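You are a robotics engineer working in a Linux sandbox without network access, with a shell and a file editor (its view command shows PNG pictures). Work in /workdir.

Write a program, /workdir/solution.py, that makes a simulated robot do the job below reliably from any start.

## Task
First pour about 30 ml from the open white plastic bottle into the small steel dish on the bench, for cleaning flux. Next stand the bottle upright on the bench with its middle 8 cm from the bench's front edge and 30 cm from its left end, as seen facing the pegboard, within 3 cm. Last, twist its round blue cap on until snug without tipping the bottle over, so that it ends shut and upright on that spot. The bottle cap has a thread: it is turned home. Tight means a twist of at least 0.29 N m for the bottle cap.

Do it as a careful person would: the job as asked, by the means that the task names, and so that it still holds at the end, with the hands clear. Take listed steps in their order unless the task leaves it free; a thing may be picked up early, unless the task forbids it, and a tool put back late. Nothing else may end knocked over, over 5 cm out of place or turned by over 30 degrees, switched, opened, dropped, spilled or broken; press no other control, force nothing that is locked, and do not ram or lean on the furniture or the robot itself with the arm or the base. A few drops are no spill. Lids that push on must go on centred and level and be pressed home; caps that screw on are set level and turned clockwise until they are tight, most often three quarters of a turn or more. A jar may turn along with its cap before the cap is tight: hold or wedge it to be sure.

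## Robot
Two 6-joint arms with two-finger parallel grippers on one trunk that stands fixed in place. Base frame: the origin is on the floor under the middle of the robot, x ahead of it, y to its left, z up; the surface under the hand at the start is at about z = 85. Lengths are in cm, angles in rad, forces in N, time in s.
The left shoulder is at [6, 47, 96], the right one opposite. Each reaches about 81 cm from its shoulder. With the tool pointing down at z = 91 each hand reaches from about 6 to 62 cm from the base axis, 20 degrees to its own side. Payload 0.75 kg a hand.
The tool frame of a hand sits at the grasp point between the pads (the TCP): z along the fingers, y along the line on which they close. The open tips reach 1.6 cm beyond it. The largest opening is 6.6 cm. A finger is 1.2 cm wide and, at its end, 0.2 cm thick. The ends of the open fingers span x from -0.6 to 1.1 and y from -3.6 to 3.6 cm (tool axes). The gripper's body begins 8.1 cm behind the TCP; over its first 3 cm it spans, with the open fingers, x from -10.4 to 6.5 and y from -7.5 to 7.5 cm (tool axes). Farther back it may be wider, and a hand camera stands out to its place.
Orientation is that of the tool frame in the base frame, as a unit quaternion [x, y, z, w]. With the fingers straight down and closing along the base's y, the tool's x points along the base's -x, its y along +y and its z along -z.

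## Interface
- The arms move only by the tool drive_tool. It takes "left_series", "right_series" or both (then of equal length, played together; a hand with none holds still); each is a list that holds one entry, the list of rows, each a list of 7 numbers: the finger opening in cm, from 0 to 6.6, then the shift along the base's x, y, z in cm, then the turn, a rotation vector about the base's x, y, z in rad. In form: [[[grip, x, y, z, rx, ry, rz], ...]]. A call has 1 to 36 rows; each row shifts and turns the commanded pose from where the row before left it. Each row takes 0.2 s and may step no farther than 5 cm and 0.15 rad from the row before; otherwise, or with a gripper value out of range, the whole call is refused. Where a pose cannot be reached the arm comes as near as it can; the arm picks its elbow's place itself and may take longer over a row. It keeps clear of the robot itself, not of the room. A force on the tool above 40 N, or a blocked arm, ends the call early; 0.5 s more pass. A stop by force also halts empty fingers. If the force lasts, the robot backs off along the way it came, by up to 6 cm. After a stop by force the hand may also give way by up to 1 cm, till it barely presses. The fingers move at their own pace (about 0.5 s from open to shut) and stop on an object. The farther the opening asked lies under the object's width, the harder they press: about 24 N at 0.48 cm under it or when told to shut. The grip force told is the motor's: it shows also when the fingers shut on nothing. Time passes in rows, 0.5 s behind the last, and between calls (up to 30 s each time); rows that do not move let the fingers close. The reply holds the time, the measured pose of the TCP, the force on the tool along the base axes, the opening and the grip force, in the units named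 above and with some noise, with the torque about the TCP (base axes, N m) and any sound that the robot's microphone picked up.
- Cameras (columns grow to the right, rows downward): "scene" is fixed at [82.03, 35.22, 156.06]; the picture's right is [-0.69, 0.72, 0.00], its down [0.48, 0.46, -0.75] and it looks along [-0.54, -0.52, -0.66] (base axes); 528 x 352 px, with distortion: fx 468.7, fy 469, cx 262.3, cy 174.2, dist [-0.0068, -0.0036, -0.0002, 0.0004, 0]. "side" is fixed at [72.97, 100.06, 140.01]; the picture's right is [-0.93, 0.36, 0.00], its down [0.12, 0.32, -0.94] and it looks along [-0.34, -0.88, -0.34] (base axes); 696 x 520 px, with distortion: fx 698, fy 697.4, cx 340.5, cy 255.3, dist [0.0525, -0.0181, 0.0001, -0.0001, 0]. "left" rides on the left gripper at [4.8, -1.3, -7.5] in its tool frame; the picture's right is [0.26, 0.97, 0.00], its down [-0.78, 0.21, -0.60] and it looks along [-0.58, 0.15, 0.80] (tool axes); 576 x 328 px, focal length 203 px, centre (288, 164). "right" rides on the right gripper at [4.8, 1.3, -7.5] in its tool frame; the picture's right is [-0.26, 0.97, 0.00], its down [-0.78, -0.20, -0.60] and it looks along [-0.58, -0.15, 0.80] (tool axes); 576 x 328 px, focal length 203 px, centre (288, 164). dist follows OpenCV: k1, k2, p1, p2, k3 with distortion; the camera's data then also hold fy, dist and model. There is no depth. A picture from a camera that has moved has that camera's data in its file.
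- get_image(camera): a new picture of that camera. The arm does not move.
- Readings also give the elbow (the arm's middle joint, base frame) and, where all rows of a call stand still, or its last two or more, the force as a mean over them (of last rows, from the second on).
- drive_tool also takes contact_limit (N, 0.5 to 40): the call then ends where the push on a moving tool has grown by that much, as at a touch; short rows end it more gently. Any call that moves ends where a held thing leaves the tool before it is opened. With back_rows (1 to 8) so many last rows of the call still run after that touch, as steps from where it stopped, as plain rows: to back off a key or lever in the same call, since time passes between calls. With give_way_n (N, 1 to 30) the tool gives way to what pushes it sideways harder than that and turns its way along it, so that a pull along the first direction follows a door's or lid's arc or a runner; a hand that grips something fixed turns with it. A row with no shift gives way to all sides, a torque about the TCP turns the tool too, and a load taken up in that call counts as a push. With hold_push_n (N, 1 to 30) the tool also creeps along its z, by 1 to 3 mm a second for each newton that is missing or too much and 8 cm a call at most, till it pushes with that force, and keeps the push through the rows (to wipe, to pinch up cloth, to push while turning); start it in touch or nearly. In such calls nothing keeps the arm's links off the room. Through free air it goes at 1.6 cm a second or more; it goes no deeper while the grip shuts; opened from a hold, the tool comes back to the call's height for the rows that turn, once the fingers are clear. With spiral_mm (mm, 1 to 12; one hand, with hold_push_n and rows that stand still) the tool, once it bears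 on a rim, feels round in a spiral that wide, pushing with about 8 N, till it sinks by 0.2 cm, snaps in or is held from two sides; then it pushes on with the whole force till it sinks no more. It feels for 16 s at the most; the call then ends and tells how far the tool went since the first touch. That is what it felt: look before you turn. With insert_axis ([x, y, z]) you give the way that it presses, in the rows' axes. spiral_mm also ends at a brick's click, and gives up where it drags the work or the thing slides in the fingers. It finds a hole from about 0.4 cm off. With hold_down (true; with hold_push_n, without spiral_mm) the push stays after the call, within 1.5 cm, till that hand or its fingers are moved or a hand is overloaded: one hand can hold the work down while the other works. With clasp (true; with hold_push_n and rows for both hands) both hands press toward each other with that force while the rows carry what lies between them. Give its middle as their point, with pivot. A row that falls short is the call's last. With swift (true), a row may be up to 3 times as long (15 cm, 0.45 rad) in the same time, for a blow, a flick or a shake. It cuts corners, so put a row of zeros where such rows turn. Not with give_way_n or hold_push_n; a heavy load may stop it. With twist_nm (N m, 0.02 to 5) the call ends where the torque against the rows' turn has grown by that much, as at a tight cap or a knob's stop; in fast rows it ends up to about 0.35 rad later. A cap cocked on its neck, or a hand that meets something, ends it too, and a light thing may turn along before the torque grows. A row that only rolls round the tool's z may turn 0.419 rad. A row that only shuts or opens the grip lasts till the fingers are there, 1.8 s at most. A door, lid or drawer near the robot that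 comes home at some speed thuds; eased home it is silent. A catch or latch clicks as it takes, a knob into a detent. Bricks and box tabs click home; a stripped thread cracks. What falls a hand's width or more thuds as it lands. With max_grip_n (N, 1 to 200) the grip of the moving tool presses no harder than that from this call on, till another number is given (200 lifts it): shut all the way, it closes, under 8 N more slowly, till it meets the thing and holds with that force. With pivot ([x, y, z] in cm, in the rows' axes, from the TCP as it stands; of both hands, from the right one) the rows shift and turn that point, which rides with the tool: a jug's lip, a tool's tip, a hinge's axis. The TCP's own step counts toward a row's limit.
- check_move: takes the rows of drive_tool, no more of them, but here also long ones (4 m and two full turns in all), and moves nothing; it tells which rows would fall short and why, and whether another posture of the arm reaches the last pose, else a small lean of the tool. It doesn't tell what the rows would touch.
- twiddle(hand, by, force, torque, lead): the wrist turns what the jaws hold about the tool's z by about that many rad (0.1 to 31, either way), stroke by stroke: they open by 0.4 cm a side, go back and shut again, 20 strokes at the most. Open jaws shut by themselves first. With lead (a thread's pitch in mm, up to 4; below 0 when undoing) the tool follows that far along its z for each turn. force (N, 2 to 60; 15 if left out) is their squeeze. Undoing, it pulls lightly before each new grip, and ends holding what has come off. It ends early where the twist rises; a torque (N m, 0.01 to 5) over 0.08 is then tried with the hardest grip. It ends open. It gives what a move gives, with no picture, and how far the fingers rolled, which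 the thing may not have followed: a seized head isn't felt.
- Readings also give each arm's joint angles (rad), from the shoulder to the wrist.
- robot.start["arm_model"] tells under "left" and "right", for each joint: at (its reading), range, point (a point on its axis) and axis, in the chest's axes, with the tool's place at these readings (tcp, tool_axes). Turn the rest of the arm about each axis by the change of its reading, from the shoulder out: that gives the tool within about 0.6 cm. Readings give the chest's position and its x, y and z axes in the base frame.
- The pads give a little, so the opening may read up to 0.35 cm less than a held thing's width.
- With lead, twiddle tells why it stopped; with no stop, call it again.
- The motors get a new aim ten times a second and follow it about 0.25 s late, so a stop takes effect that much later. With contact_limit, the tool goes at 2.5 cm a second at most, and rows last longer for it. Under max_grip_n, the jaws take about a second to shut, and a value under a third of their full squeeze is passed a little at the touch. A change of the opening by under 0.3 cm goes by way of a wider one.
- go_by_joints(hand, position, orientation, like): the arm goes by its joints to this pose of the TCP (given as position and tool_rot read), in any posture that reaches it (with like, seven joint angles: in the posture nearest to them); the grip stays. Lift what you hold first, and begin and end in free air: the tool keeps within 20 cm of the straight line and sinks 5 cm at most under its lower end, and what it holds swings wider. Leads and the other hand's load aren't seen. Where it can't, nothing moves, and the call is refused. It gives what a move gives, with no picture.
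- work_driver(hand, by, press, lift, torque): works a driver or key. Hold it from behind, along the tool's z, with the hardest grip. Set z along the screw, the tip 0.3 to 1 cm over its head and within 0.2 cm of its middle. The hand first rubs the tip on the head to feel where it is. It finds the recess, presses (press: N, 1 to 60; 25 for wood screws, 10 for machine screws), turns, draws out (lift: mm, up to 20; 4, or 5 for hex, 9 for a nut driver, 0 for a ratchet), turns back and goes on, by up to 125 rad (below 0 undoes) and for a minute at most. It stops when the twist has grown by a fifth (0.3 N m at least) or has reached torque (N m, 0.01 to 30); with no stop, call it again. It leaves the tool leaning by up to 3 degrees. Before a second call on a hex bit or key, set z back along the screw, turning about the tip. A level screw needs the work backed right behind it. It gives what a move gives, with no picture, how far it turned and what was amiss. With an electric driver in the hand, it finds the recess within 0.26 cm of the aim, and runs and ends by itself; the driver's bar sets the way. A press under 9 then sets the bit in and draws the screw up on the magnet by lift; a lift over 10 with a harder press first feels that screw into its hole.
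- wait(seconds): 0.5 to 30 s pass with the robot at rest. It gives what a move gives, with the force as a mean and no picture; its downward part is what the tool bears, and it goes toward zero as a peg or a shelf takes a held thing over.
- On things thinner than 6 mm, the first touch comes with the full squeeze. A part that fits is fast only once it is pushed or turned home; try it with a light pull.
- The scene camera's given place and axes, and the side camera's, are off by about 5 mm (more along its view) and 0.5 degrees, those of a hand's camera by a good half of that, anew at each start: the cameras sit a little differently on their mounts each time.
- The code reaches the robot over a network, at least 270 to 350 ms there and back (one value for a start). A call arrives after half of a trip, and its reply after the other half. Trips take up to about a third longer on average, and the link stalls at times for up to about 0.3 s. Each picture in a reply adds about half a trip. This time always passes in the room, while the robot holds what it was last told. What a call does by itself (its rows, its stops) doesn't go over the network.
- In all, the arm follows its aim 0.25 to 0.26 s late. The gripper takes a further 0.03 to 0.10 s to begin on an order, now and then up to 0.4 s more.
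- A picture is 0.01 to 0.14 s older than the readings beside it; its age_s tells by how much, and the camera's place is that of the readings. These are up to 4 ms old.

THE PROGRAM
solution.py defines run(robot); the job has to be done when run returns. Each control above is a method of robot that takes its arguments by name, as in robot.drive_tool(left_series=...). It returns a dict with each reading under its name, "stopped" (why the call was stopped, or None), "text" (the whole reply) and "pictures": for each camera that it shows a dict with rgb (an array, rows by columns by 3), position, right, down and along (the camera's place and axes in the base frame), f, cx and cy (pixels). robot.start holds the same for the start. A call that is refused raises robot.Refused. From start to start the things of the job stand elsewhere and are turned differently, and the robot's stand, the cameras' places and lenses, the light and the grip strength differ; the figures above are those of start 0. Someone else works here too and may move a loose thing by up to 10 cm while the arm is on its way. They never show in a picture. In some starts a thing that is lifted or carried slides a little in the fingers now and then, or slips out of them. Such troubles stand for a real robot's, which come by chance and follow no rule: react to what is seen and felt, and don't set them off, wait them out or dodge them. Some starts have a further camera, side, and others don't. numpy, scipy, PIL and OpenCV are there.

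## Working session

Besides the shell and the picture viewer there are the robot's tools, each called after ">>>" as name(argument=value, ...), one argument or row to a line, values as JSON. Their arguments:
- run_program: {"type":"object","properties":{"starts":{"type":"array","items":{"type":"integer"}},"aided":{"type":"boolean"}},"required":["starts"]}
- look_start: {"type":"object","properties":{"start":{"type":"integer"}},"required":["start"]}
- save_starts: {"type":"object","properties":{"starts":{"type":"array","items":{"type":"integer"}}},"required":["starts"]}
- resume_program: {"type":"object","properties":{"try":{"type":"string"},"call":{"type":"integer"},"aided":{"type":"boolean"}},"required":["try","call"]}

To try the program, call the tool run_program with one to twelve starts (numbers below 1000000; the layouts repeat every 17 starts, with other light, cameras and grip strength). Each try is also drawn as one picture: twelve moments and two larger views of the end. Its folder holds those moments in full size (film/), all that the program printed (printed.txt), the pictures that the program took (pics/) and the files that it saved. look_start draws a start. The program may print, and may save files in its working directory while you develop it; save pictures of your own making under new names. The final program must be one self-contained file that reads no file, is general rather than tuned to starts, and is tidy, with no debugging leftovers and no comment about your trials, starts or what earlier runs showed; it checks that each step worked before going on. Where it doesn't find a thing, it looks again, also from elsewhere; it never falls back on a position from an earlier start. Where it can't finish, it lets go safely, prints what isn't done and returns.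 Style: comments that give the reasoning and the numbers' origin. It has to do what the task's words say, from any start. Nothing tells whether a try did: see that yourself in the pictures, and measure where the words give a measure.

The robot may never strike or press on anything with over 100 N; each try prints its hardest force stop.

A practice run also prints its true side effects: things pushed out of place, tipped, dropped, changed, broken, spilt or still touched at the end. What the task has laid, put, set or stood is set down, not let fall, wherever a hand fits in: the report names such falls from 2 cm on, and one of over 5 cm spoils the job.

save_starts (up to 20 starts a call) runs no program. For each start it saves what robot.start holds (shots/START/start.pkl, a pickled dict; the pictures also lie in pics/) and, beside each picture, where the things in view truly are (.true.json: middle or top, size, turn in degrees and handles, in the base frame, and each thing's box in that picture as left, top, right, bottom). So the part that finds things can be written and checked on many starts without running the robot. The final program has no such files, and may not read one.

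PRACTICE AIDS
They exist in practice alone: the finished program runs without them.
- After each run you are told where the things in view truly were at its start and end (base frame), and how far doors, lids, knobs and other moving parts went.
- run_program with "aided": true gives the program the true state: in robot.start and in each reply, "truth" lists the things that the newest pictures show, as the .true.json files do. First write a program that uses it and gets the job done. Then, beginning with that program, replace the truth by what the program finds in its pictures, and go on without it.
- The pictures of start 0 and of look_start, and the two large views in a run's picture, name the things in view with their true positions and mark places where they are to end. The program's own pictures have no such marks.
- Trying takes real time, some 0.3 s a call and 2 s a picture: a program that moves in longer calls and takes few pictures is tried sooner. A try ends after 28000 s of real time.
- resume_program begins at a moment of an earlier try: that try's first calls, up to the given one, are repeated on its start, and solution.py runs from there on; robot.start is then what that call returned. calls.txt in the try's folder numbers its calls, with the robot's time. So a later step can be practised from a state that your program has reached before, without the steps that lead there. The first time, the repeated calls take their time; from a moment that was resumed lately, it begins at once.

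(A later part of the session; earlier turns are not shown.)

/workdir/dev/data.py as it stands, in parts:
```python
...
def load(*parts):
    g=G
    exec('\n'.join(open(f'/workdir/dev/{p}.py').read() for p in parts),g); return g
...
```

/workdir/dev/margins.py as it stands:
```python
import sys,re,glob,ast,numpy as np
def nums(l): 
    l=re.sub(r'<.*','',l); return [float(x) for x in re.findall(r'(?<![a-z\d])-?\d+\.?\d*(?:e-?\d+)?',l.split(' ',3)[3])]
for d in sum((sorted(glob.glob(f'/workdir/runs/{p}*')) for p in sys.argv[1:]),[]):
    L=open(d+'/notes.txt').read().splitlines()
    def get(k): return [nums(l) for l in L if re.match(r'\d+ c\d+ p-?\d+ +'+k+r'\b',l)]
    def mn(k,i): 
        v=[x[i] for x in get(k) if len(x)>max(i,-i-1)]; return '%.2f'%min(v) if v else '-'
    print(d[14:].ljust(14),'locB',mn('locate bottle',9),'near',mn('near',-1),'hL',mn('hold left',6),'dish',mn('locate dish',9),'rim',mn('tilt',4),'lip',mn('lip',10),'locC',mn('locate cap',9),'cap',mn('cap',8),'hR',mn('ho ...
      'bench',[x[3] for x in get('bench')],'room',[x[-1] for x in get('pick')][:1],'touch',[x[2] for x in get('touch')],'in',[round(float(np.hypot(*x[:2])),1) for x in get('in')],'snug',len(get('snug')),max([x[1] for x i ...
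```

View /workdir/runs/024_start105/film.png

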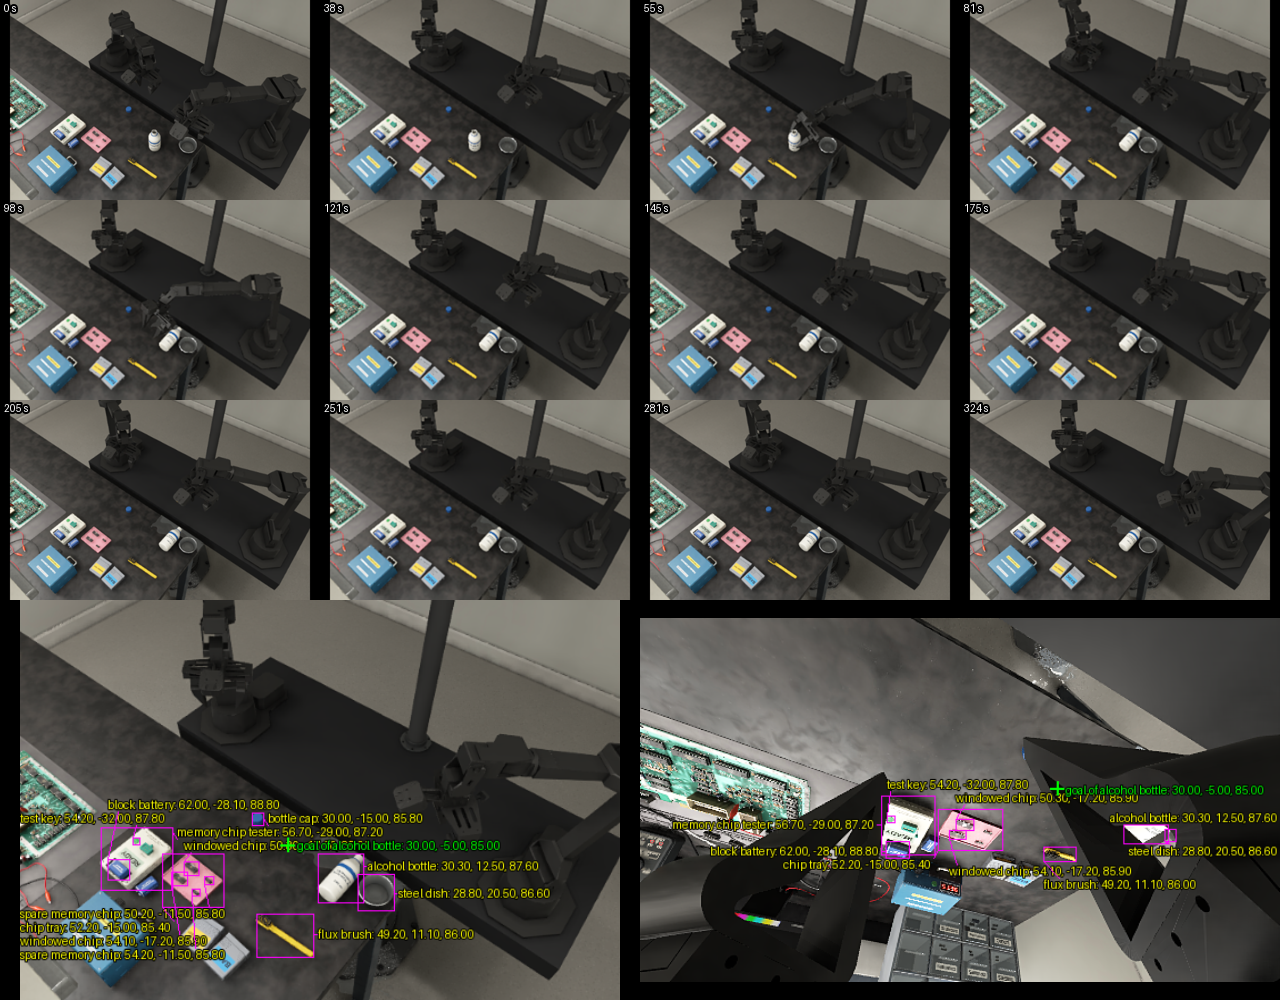

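```bash
cd /workdir && python3 - <<'E'
import pickle,numpy as np,json
from scipy.spatial.transform import Rotation as R
for run,ks in (('024_start105',None),('024_start104',None)):
    st,log=pickle.load(open(f'runs/{run}/log.pkl','rb'))
    for i,(n,kw,r) in enumerate(log[:22]):
        if i>=11:
            z=R.from_quat(r['left_tool_rot']).as_matrix()[:,2]
            print(run,i,n,len(kw.get('left_series',[[]])[0]),r['time_s'],r['left_position'],'pitch %.0f'%np.degrees(np.arcsin(-z[2])),r['left_opening'],r['left_finger_force'],r['stopped'],r.get('sound'))
t=json.load(open('shots/0/pics/000_scene.true.json')) if __import__('os').path.exists('shots/0/pics/000_scene.true.json') else None
if t:
    for x in (t if isinstance(t,list) else t.get('things',t)):
        print({k:v for k,v in x.items() if k in('name','centre','top','size','yaw')})
E
ls shots/0 shots/0/pics | head -20
```

```text
024_start105 11 drive_tool 2 62.9 [37.82, 8.65, 94.22] pitch 29 4.94 28.5 None None
024_start105 12 drive_tool 3 64.9 [37.78, 8.63, 96.04] pitch 29 4.94 28.7 None None
024_start105 13 drive_tool 14 68.8 [35.07, 17.61, 103.74] pitch 37 0.0 22.5 stopped in row 11 (left hand): the held thing left the tool; the commanded pose is now the measured one None
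024_start105 14 drive_tool 2 71.2 [35.1, 17.57, 103.74] pitch 37 6.58 0.0 None None
024_start105 15 drive_tool 19 75.9 [22.94, 29.66, 111.41] pitch 88 6.58 0.0 None None
024_start105 16 drive_tool 7 78.2 [24.24, 19.67, 112.27] pitch 86 6.58 0.0 None None
024_start105 17 drive_tool 0 81.0 [24.26, 19.58, 112.39] pitch 86 6.58 0.1 None None
024_start105 18 drive_tool 0 90.5 [24.26, 19.52, 112.43] pitch 86 6.58 0.0 None None
024_start105 19 drive_tool 10 93.6 [29.43, 12.05, 103.01] pitch 50 6.58 0.2 None None
024_start105 20 drive_tool 6 97.7 [40.44, 8.63, 102.07] pitch 51 6.58 0.0 None None
024_start105 21 drive_tool 12 103.1 [24.14, 19.88, 114.2] pitch 87 6.58 0.0 None None
024_start104 11 drive_tool 2 67.1 [29.41, 9.26, 93.56] pitch 27 4.96 27.5 None None
024_start104 12 drive_tool 2 69.8 [29.62, 9.0, 96.64] pitch 26 2.78 27.0 None None
024_start104 13 drive_tool 2 71.3 [29.5, 9.0, 96.59] pitch 26 6.59 0.0 None None
024_start104 14 drive_tool 9 74.0 [21.94, 11.84, 98.91] pitch 27 6.59 0.1 None None
024_start104 15 drive_tool 22 79.3 [23.03, 29.98, 111.2] pitch 88 6.59 0.0 None None
024_start104 16 drive_tool 13 83.0 [20.92, 12.45, 102.08] pitch 50 6.59 0.0 None None
024_start104 17 drive_tool 6 89.0 [20.59, 11.33, 94.24] pitch 27 6.59 0.1 None None
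024_start104 18 drive_tool 6 92.1 [25.39, 10.61, 92.33] pitch 29 6.59 0.1 None None
024_start104 19 drive_tool 6 94.2 [25.33, 10.53, 91.91] pitch 29 6.59 0.0 None None
024_start104 20 drive_tool 8 97.8 [29.67, 9.15, 90.96] pitch 30 6.59 0.0 None None
024_start104 21 drive_tool 6 101.0 [29.93, 8.58, 91.18] pitch 29 6.59 0.1 None None
{'name': 'alcohol bottle', 'centre': [48.3, -4.0, 91.4], 'size': [5.2, 5.2, 12.8], 'yaw': 78.0}
{'name': 'steel dish', 'centre': [37.6, 10.8, 86.6], 'size': [8.0, 7.8, 3.3], 'yaw': -155.0}
{'name': 'bench left end', 'top': [46.0, 0.0, 85.0], 'size': [34.0, 26.0], 'yaw': -90.0}
{'name': 'bottle cap', 'centre': [35.0, -20.0, 85.8], 'size': [2.8, 2.8, 1.6], 'yaw': -90.0}
{'name': 'spare memory chip', 'centre': [55.2, -16.5, 85.8], 'size': [2.0, 0.8, 0.7], 'yaw': -95.0}
{'name': 'windowed chip', 'centre': [55.3, -22.2, 85.9], 'size': [3.7, 1.5, 0.7], 'yaw': -92.0}
{'name': 'flux brush', 'centre': [54.2, -3.2, 86.0], 'size': [15.0, 1.8, 2.0], 'yaw': -86.0}
{'name': 'chip tray', 'centre': [57.2, -20.0, 85.4], 'size': [12.0, 8.4, 0.9], 'yaw': -90.0}
{'name': 'tester socket lever', 'centre': [58.5, -31.1, 90.1]}
{'name': 'spare memory chip', 'centre': [59.2, -16.5, 85.8], 'size': [2.0, 0.8, 0.7], 'yaw': -86.0}
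{'name': 'windowed chip', 'centre': [59.1, -22.2, 85.9], 'size': [3.7, 1.5, 0.7], 'yaw': -87.0}
{'name': 'test key', 'centre': [59.2, -37.0, 87.8]}
{'name': 'memory chip tester', 'centre': [61.7, -34.0, 87.2], 'size': [10.0, 13.5, 4.4], 'yaw': -90.0}
{'name': 'block battery', 'centre': [65.1, -26.4, 85.8], 'size': [4.5, 2.6, 1.7], 'yaw': -6.0}
{'name': 'cartridge', 'centre': [65.9, -7.7, 86.0], 'size': [6.5, 2.1, 6.8], 'yaw': -85.0}
{'name': 'cartridge', 'centre': [65.9, -0.2, 86.0], 'size': [6.5, 2.1, 6.8], 'yaw': -93.0}
shots/0:
pics
start.pkl

shots/0/pics:
000_left.json
000_left.png
000_left.true.json
000_right.json
000_right.png
000_right.true.json
000_scene.json
000_scene.png
000_scene.true.json
000_side.json
000_side.png
000_side.true.json
```

```bash
cd /workdir && python3 dev/margins.py 024 | cut -c1-250; ./nt.sh 024 "travel left" 200 2>/dev/null | head -30; cat nt.sh
```

```text
024_start101   locB 0.62 near 0.52 hL 0.53 dish 0.73 rim 0.64 lip 0.40 locC 0.94 cap 0.81 hR 0.77 neck 0.66 bench [0.33] room [2.08] touch [0.92] in [0.7] snug 5 0.45 shut [1.41] ml [36]
024_start102   locB 0.62 near 0.54 hL 0.51 dish 0.69 rim 0.66 lip 0.38 locC 0.94 cap 0.74 hR 0.65 neck 0.56 bench [0.54] room [2.46] touch [0.01, 0.25, 0.86] in [1.1] snug 5 0.48 shut [1.19] ml [31]
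024_start103   locB 0.55 near 0.52 hL 0.50 dish 0.67 rim 0.67 lip 0.34 locC 0.95 cap 0.74 hR 0.68 neck 0.56 bench [0.2] room [1.98] touch [-0.04, 0.02, 0.97] in [1.2] snug 5 0.45 shut [1.35] ml [32]
024_start104   locB 0.60 near 0.53 hL 0.47 dish 0.72 rim 0.66 lip 0.33 locC 0.89 cap 0.78 hR 0.74 neck 0.62 bench [0.12] room [3.03] touch [0.93] in [1.4] snug 7 0.46 shut [1.5] ml [34]
024_start105   locB 0.44 near 0.56 hL 0.50 dish - rim - lip - locC - cap - hR - neck - bench [] room [] touch [] in [] snug 0 0 shut [] ml []
024_start106   locB 0.62 near 0.50 hL 0.44 dish 0.66 rim 0.69 lip 0.39 locC 0.92 cap 0.81 hR 0.74 neck 0.67 bench [0.14] room [2.84] touch [0.95] in [1.3] snug 7 0.41 shut [1.41] ml [29]
024_start107   locB 0.61 near 0.52 hL 0.48 dish 0.71 rim 0.70 lip 0.44 locC 0.91 cap 0.79 hR 0.72 neck 0.64 bench [0.53] room [2.48] touch [0.96] in [1.1] snug 5 0.44 shut [1.45] ml [34]
024_start108   locB 0.66 near 0.53 hL 0.46 dish 0.65 rim 0.67 lip 0.42 locC 0.94 cap 0.79 hR 0.73 neck 0.59 bench [0.28] room [11.63] touch [-0.06, -0.08, -0.01, 1.03] in [1.9] snug 5 0.47 shut [1.33] ml [33]
024_start109   locB 0.61 near 0.53 hL 0.45 dish 0.68 rim 0.71 lip 0.28 locC 0.94 cap 0.72 hR 0.67 neck 0.50 bench [0.08] room [3.0] touch [0.09, -0.08, -0.06, 1.15] in [1.9] snug 6 0.45 shut [1.43] ml [28]
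024_start110   locB 0.61 near 0.53 hL 0.49 dish 0.72 rim 0.65 lip 0.23 locC 0.94 cap 0.79 hR 0.76 neck 0.67 bench [0.23] room [1.74] touch [1.03] in [1.3] snug 6 0.46 shut [1.38] ml [32]
024_start111   locB 0.56 near 0.51 hL 0.50 dish 0.72 rim 0.66 lip 0.45 locC 0.95 cap 0.77 hR 0.74 neck 0.59 bench [0.16] room [0.77] touch [-0.01, 1.14] in [1.3] snug 6 0.45 shut [1.44] ml [33]
024_start112   locB 0.66 near 0.52 hL 0.50 dish 0.70 rim 0.66 lip 0.43 locC 0.95 cap 0.81 hR 0.74 neck 0.70 bench [0.3] room [2.78] touch [0.83] in [1.0] snug 3 0.46 shut [1.45] ml [31]
#!/bin/sh
# nt.sh run pattern
grep -E "$2" /workdir/runs/$1/notes.txt | sed 's/, /,/g' | cut -c1-${3:-210}
```

```bash
cd /workdir && for r in runs/023_* runs/024_*; do echo -n "$(basename $r) "; grep -E " (tilt|poured) " $r/notes.txt | awk '{ if ($4=="tilt") printf "%s:%.0f ", $5, $8; else printf "=> %s", $5 } END {print ""}'; done | cut -c1-220; echo; grep -h " down " runs/024_*/notes.txt | cut -c1-140; grep -h "travel left" runs/02[34]_*/notes.txt | cut -c1-120 | head -20
```

```text
023_start0 71.0:-1 72.4:-1 73.8:0 75.2:0 76.6:0 78.0:0 79.4:0 80.8:-1 82.2:-3 83.6:12 85.0:16 86.05:21 86.72:28 => 34.26
023_start10 71.0:-2 72.4:-2 73.8:-3 75.2:-3 76.6:-3 78.0:-2 79.4:-2 80.8:0 82.2:8 83.6:22 84.2:28 => 28.2
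023_start12 71.0:1 72.4:1 73.8:2 75.2:2 76.6:1 78.0:1 79.4:1 80.8:1 82.2:14 83.4:20 84.16:27 => 28.96
023_start14 71.0:-1 72.4:1 73.8:1 75.2:1 76.6:0 78.0:0 79.4:-3 80.8:-1 82.2:-1 83.6:-1 85.0:-4 86.4:13 87.73:19 88.55:25 88.95:33 => 34.41
023_start16 71.0:0 72.4:0 73.8:-1 75.2:-1 76.6:-1 78.0:-1 79.4:-1 80.8:-2 82.2:-3 83.6:7 85.0:19 85.82:26 => 28.32
023_start4 71.0:0 72.4:0 73.8:0 75.2:0 76.6:0 78.0:-2 79.4:0 80.8:-5 82.2:6 83.6:15 84.79:25 85.19:27 => 31.34
023_start5 71.0:0 72.4:-1 73.8:-1 75.2:-1 76.6:0 78.0:0 79.4:-7 80.8:6 82.2:16 83.25:24 83.69:29 => 32.23
023_start6 71.0:0 72.4:0 73.8:0 75.2:1 76.6:-1 78.0:-4 79.4:0 80.8:15 81.99:21 82.65:25 83.05:26 => 31.34
023_start7 71.0:-1 72.4:-1 73.8:0 75.2:0 76.6:-1 78.0:1 79.4:16 80.45:19 81.27:22 81.87:29 => 35.29
023_start8 71.0:1 72.4:1 73.8:1 75.2:1 76.6:1 78.0:1 79.4:1 80.8:0 82.2:10 83.6:21 84.27:25 84.67:29 => 33.38
023_start9 71.0:-1 72.4:-2 73.8:-2 75.2:-3 76.6:-3 78.0:-3 79.4:-3 80.8:-3 82.2:-1 83.6:10 85.0:17 86.04:26 => 32.36
024_start101 71.0:0 72.4:-1 73.8:-2 75.2:-2 76.6:-3 78.0:-3 79.4:-3 80.8:-2 82.2:-2 83.6:-2 85.0:16 86.11:18 87.07:23 87.58:29 => 35.58
024_start102 71.0:1 72.4:0 73.8:-1 75.2:-1 76.6:-1 78.0:-1 79.4:-1 80.8:-1 82.2:-1 83.6:9 85.0:17 85.98:29 => 31.08
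024_start103 71.0:1 72.4:1 73.8:1 75.2:1 76.6:1 78.0:1 79.4:9 80.8:20 81.61:26 => 32.49
024_start104 71.0:-1 72.4:0 73.8:0 75.2:1 76.6:1 78.0:1 79.4:-6 80.8:3 82.2:17 83.24:24 83.68:25 84.08:29 => 34.41
024_start105 
024_start106 71.0:0 72.4:-1 73.8:-2 75.2:0 76.6:-1 78.0:-2 79.4:-1 80.8:0 82.2:14 83.46:22 84.05:25 84.45:29 => 29.32
024_start107 71.0:-1 72.4:-1 73.8:-1 75.2:-1 76.6:-1 78.0:-1 79.4:-9 80.8:7 82.2:16 83.25:21 83.92:31 => 34.26
024_start108 71.0:0 72.4:-1 73.8:-1 75.2:-1 76.6:-2 78.0:-3 79.4:-4 80.8:4 82.2:16 83.25:23 83.77:30 => 33.24
024_start109 71.0:1 72.4:0 73.8:1 75.2:2 76.6:-3 78.0:14 79.21:22 79.83:29 => 27.85
024_start110 71.0:0 72.4:0 73.8:-1 75.2:0 76.6:1 78.0:1 79.4:0 80.8:0 82.2:2 83.6:15 84.79:20 85.53:26 => 32.36
024_start111 71.0:0 72.4:0 73.8:0 75.2:0 76.6:0 78.0:0 79.4:0 80.8:-1 82.2:1 83.6:12 85.0:19 85.82:26 => 33.38
024_start112 71.0:0 72.4:-2 73.8:-3 75.2:-3 76.6:-1 78.0:-2 79.4:-1 80.8:1 82.2:13 83.54:16 84.58:21 85.26:27 => 31.21

200 c125 p52  down [30.32, 0.27, 85.07] [-0.3, 0.3] <b [29.4, -0.7, 91.4] t0 y-83>
174 c110 p48  down [36.41, -9.18, 84.89] [0.07, 0.36] <b [35.0, -9.8, 91.4] t1 y79>
160 c97 p41  down [34.63, -5.16, 84.94] [-0.25, 0.03] <b [35.5, -5.1, 91.4] t0 y-85>
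228 c136 p57  down [31.47, -3.4, 84.69] [-0.28, -0.13] <b [30.6, -4.5, 91.5] t2 y155>
192 c112 p48  down [30.23, -3.26, 84.42] [-0.24, 0.23] <b [29.7, -4.0, 91.4] t0 y-154>
178 c107 p46  down [30.38, -3.42, 85.03] [-0.18, 0.17] <b [30.0, -4.5, 91.4] t1 y-175>
221 c136 p55  down [28.58, -7.07, 85.06] [0.04, 0.22] <b [30.3, -5.6, 91.4] t1 y120>
176 c95 p39  down [30.02, -4.58, 84.15] [-0.11, 0.38] <b [30.2, -5.2, 91.4] t1 y119>
180 c110 p47  down [29.88, -10.03, 85.39] [-0.43, 0.56] <b [30.4, -9.3, 91.4] t1 y-96>
175 c109 p47  down [35.6, -10.34, 85.42] [-0.19, 0.14] <b [35.6, -9.8, 91.4] t0 y77>
171 c111 p48  down [29.47, -4.06, 84.91] [-0.12, 0.49] <b [30.2, -4.0, 91.4] t1 y-117>
70 c30 p14   travel left [33.84, 14.31, 97.51] 2.5 [1.6, 2.5, 2.5, 2.5, 2.5]
161 c105 p49   travel left [35.33, -8.69, 96.71] 2.5 [1.0, 2.5, 2.5, 2.5, 2.5]
197 c124 p54   travel left [27.24, -5.97, 94.06] 2.5 [2.4, 2.5, 2.5, 2.5, 2.5]
68 c29 p14   travel left [31.12, 9.72, 97.52] 2.5 [-0.1, 2.5, 2.5, 2.5, 2.5]
154 c96 p45   travel left [29.67, -5.26, 96.34] 2.5 [-0.8, 2.5, 2.5, 2.5, 2.5]
177 c110 p47   travel left [23.0, 30.0, 111.0] 2.5 [2.0, 2.5, 2.5, 2.5, 2.5]
353 c210 p70   travel left [23.0, 30.0, 111.0] 2.5 [1.8, 2.3, 2.5, 2.3, 2.5]
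69 c29 p14   travel left [29.48, 9.1, 97.4] 2.5 [1.3, 2.5, 2.5, 2.5, 2.5]
156 c96 p45   travel left [30.37, -4.41, 96.18] 2.4 [-0.7, 2.4, 1.8, 2.4, 2.4]
178 c110 p47   travel left [23.0, 30.0, 111.0] 2.5 [2.2, 2.5, 2.5, 2.5, 2.5]
378 c221 p72   travel left [23.0, 30.0, 111.0] 2.5 [0.5, 1.4, 2.5, 1.1, 2.5]
108 c49 p21   travel left [33.76, 26.31, 97.63] 2.5 [0.2, 2.5, 2.5, 2.5, 2.5]
206 c132 p60   travel left [29.02, 1.11, 97.71] 2.5 [1.4, 2.5, 2.5, 2.5, 2.5]
229 c146 p62   travel left [23.0, 30.0, 111.0] 2.5 [2.4, 2.5, 2.5, 2.5, 2.5]
388 c240 p87   travel left [23.0, 30.0, 111.0] 2.5 [1.3, 2.2, 2.5, 1.8, 2.5]
75 c32 p14   travel left [25.89, 26.07, 97.43] 2.5 [1.5, 2.5, 2.5, 2.5, 2.5]
170 c103 p47   travel left [29.42, 0.9, 96.52] 2.5 [0.9, 2.5, 2.5, 2.5, 2.5]
195 c117 p49   travel left [23.0, 30.0, 111.0] 2.5 [1.7, 2.5, 2.5, 2.3, 2.5]
360 c211 p72   travel left [23.0, 30.0, 111.0] 2.5 [1.4, 2.1, 2.5, 1.9, 2.5]
76 c32 p14   travel left [38.98, 17.56, 97.36] 2.5 [1.1, 2.5, 2.5, 2.5, 2.5]
```

```bash
cd /workdir && cat dev/reach3.py dev/data.py dev/margins.py; grep -h "pour plan" runs/02[234]_*/notes.txt | cut -d' ' -f5- | sort | awk 'NR%2==1'
```

```text
import sys; sys.path.insert(0,'/workdir'); sys.path.insert(0,'/workdir/dev')
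import numpy as np, solution as S, data
from solution import *
from scipy.spatial.transform import Rotation
class R: pass
def put(job,arm,q):
    p,r=arm.chain(q)[:2]; j=np.zeros(7); j[JOINTS]=q
    job.last=dict(job.last,**{arm.side+'_position':p,arm.side+'_tool_rot':Rotation.from_matrix(r).as_quat(),arm.side+'_joint angles':j})
for st,gl in [(0,None),(1,None),(2,None),(6,None),(8,None),(10,None),(12,None),(14,None),(14,(35,0))]:
    d,T=data.start(st); r=R(); r.start=d; job=S._Job(r); job.note=lambda *a: print('   ',*[S.fmt(v) for v in a])
    c=[t for n,t in T.items() if 'bench' in n][0]; c=c.get('centre') or c.get('top')
    goal=np.array([c[0]-11,c[1]-10,85.]) if gl is None else np.r_[gl,85.]; job.spot=goal
    cap=goal-[0,10,0]
    job.places={DISH:np.r_[T['steel dish']['centre'][:2],85],CAP:cap}
    near=job.near_spot(); print(st,goal,'near',np.round(near-goal,1))
    job.places[BOTTLE]=near
    pl=np.array([23,-30,111.]); put(job,job.right,job.right.reach(pl,job.right.down(pl)))
    az,way=job.way_to_bottle(near,STEADY); L=job.left; put(job,L,L.reach(*way[-1]))
    p,ro=L.pose; L.shape,L.width=BOTTLE,5.0; L.held=Seen((near-p)@ro,UP@ro,.5)
    job.right.grip=CAP_OPEN
    roll=job.roll_with_room(cap,(1.9,5,8.5)); job.roll_with_room(cap,(8.5,),roll+np.linspace(1.7,2.9,7)*(1 if roll<0 else -1))
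    A=job.right; ob=job.in_the_way(A)
    print('    look room %.1f'%A.room([(cap+UP*20-2*heading(A.azimuth_to(cap)),A.down(cap,-.8))],ob), 'turn room %.1f'%A.room([(near+UP*13.6,A.down(near,x)) for x in np.arange(-2.6,2.7,.2)],L.body(L.here)[[*range(12),*range(-6,0)]]),
      'lean',[round(float(angle_between(A.chain(A.reach(near+UP*h,A.down(near,-2.6)))[1][:,2],-UP)/DEG),1) for h in (15,17,19,23)])
    f=goal+[4,20,0]; print('    aside',job.way_to_bottle(f,CARRY)[0]/DEG)
import pickle,glob,json,numpy as np
def start(s):
    d=pickle.load(open(f'/workdir/shots/{s}/start.pkl','rb')); T={}
    for f in glob.glob(f'/workdir/shots/{s}/pics/*.true.json'):
        for t in json.load(open(f))['things']: T.setdefault(t['name'],t)
    return d,T
G={}
def load(*parts):
    g=G
    exec('\n'.join(open(f'/workdir/dev/{p}.py').read() for p in parts),g); return g
import cv2
from scipy.spatial.transform import Rotation
def hand_of(r,side):
    return (np.array(r[side+'_position']),Rotation.from_quat(r[side+'_tool_rot']).as_matrix(),r[side+'_opening']) if side in('left','right') else None
def overlay(pic,v,items,box=None,scale=3,pad=14):
    rgb=np.asarray(pic['rgb'])
    if 'dist' in pic: rgb=cv2.undistort(rgb,np.array([[v.focal[0],0,v.centre[0]],[0,v.focal[1],v.centre[1]],[0,0,1]]),np.array(pic['dist'],float))
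    P=[]
    for sh,s in items:
        o=G['Outline'](sh.edges,v,s.foot[None],s.axis); P.append(o.pixels[0][o.seen[0]>0])
    P=np.concatenate(P) if P else np.zeros((0,2))
    if box is None:
        box=(0,0,rgb.shape[1],rgb.shape[0]) if not len(P) else (max(0,int(P[:,0].min())-pad),max(0,int(P[:,1].min())-pad),int(P[:,0].max())+pad,int(P[:,1].max())+pad)
    im=rgb[box[1]:box[3],box[0]:box[2],::-1]
    if scale>20: scale=scale/max(im.shape[:2])
    im=cv2.resize(im,None,fx=scale,fy=scale,interpolation=cv2.INTER_CUBIC)
    for p in P:
        q=((p-box[:2]+.5)*scale-.5)*16; cv2.circle(im,(int(q[0]),int(q[1])),14,(0,0,255),-1,cv2.LINE_AA,4)
    return im
def view_of(f,mount=True):
    d=pickle.load(open(f,'rb')); cam=d['cam']; h=hand_of(d['r'],cam); v=G['View'](d['pic'],h)
    if h and 'lean' in d:
        L=d['lean'][cam]; v.hand=(h[0],L@h[1],h[2]); v.eye=h[0]+L@(v.eye-h[0])+mount*(L@h[1]@d['mount'][cam]); v.axes=v.axes@L.T
    return v,d,{t['name']:t for t in d['truth'] or []}
import sys,re,glob,ast,numpy as np
def nums(l): 
    l=re.sub(r'<.*','',l); return [float(x) for x in re.findall(r'(?<![a-z\d])-?\d+\.?\d*(?:e-?\d+)?',l.split(' ',3)[3])]
for d in sum((sorted(glob.glob(f'/workdir/runs/{p}*')) for p in sys.argv[1:]),[]):
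    L=open(d+'/notes.txt').read().splitlines()
    def get(k): return [nums(l) for l in L if re.match(r'\d+ c\d+ p-?\d+ +'+k+r'\b',l)]
    def mn(k,i): 
        v=[x[i] for x in get(k) if len(x)>max(i,-i-1)]; return '%.2f'%min(v) if v else '-'
    print(d[14:].ljust(14),'locB',mn('locate bottle',9),'near',mn('near',-1),'hL',mn('hold left',6),'dish',mn('locate dish',9),'rim',mn('tilt',4),'lip',mn('lip',10),'locC',mn('locate cap',9),'cap',mn('cap',8),'hR',mn('hold right',6),'neck',mn('mouth',5),
      'bench',[x[3] for x in get('bench')],'room',[x[-1] for x in get('pick')][:1],'touch',[x[2] for x in get('touch')],'in',[round(float(np.hypot(*x[:2])),1) for x in get('in')],'snug',len(get('snug')),max([x[1] for x in get('snug')]+[0]),'shut',[x[2] for x in get('shut')],'ml',[round(x[0]) for x in get('poured')])
pour plan -35.69 -35.69 0.22 61.14 50.0 26 5.07
pour plan -36.73 -36.73 0.26 65.82 50.0 23 3.42
pour plan -41.19 -41.19 0.15 44.73 50.0 26 4.41
pour plan -42.28 -42.28 0.16 44.85 50.0 26 4.54
pour plan -43.1 -43.1 0.14 59.4 50.0 23 3.52
pour plan -44.18 -84.18 0.2 27.76 50.0 26 3.71
pour plan -46.89 -46.89 0.37 41.43 50.0 26 4.51
pour plan -49.52 -49.52 0.18 46.98 50.0 26 5.04
pour plan -50.41 -50.41 0.33 52.15 50.0 23 3.36
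pour plan -50.75 -50.75 0.3 39.1 50.0 26 4.77
pour plan -54.81 -54.81 0.31 40.3 50.0 26 4.9
pour plan -56.03 -56.03 0.13 32.19 50.0 26 4.5
pour plan -56.76 -56.76 0.13 32.72 50.0 26 4.67
pour plan -63.05 -63.05 0.23 23.71 50.0 26 4.59
pour plan -63.05 -63.05 0.28 23.71 50.0 26 4.74
```

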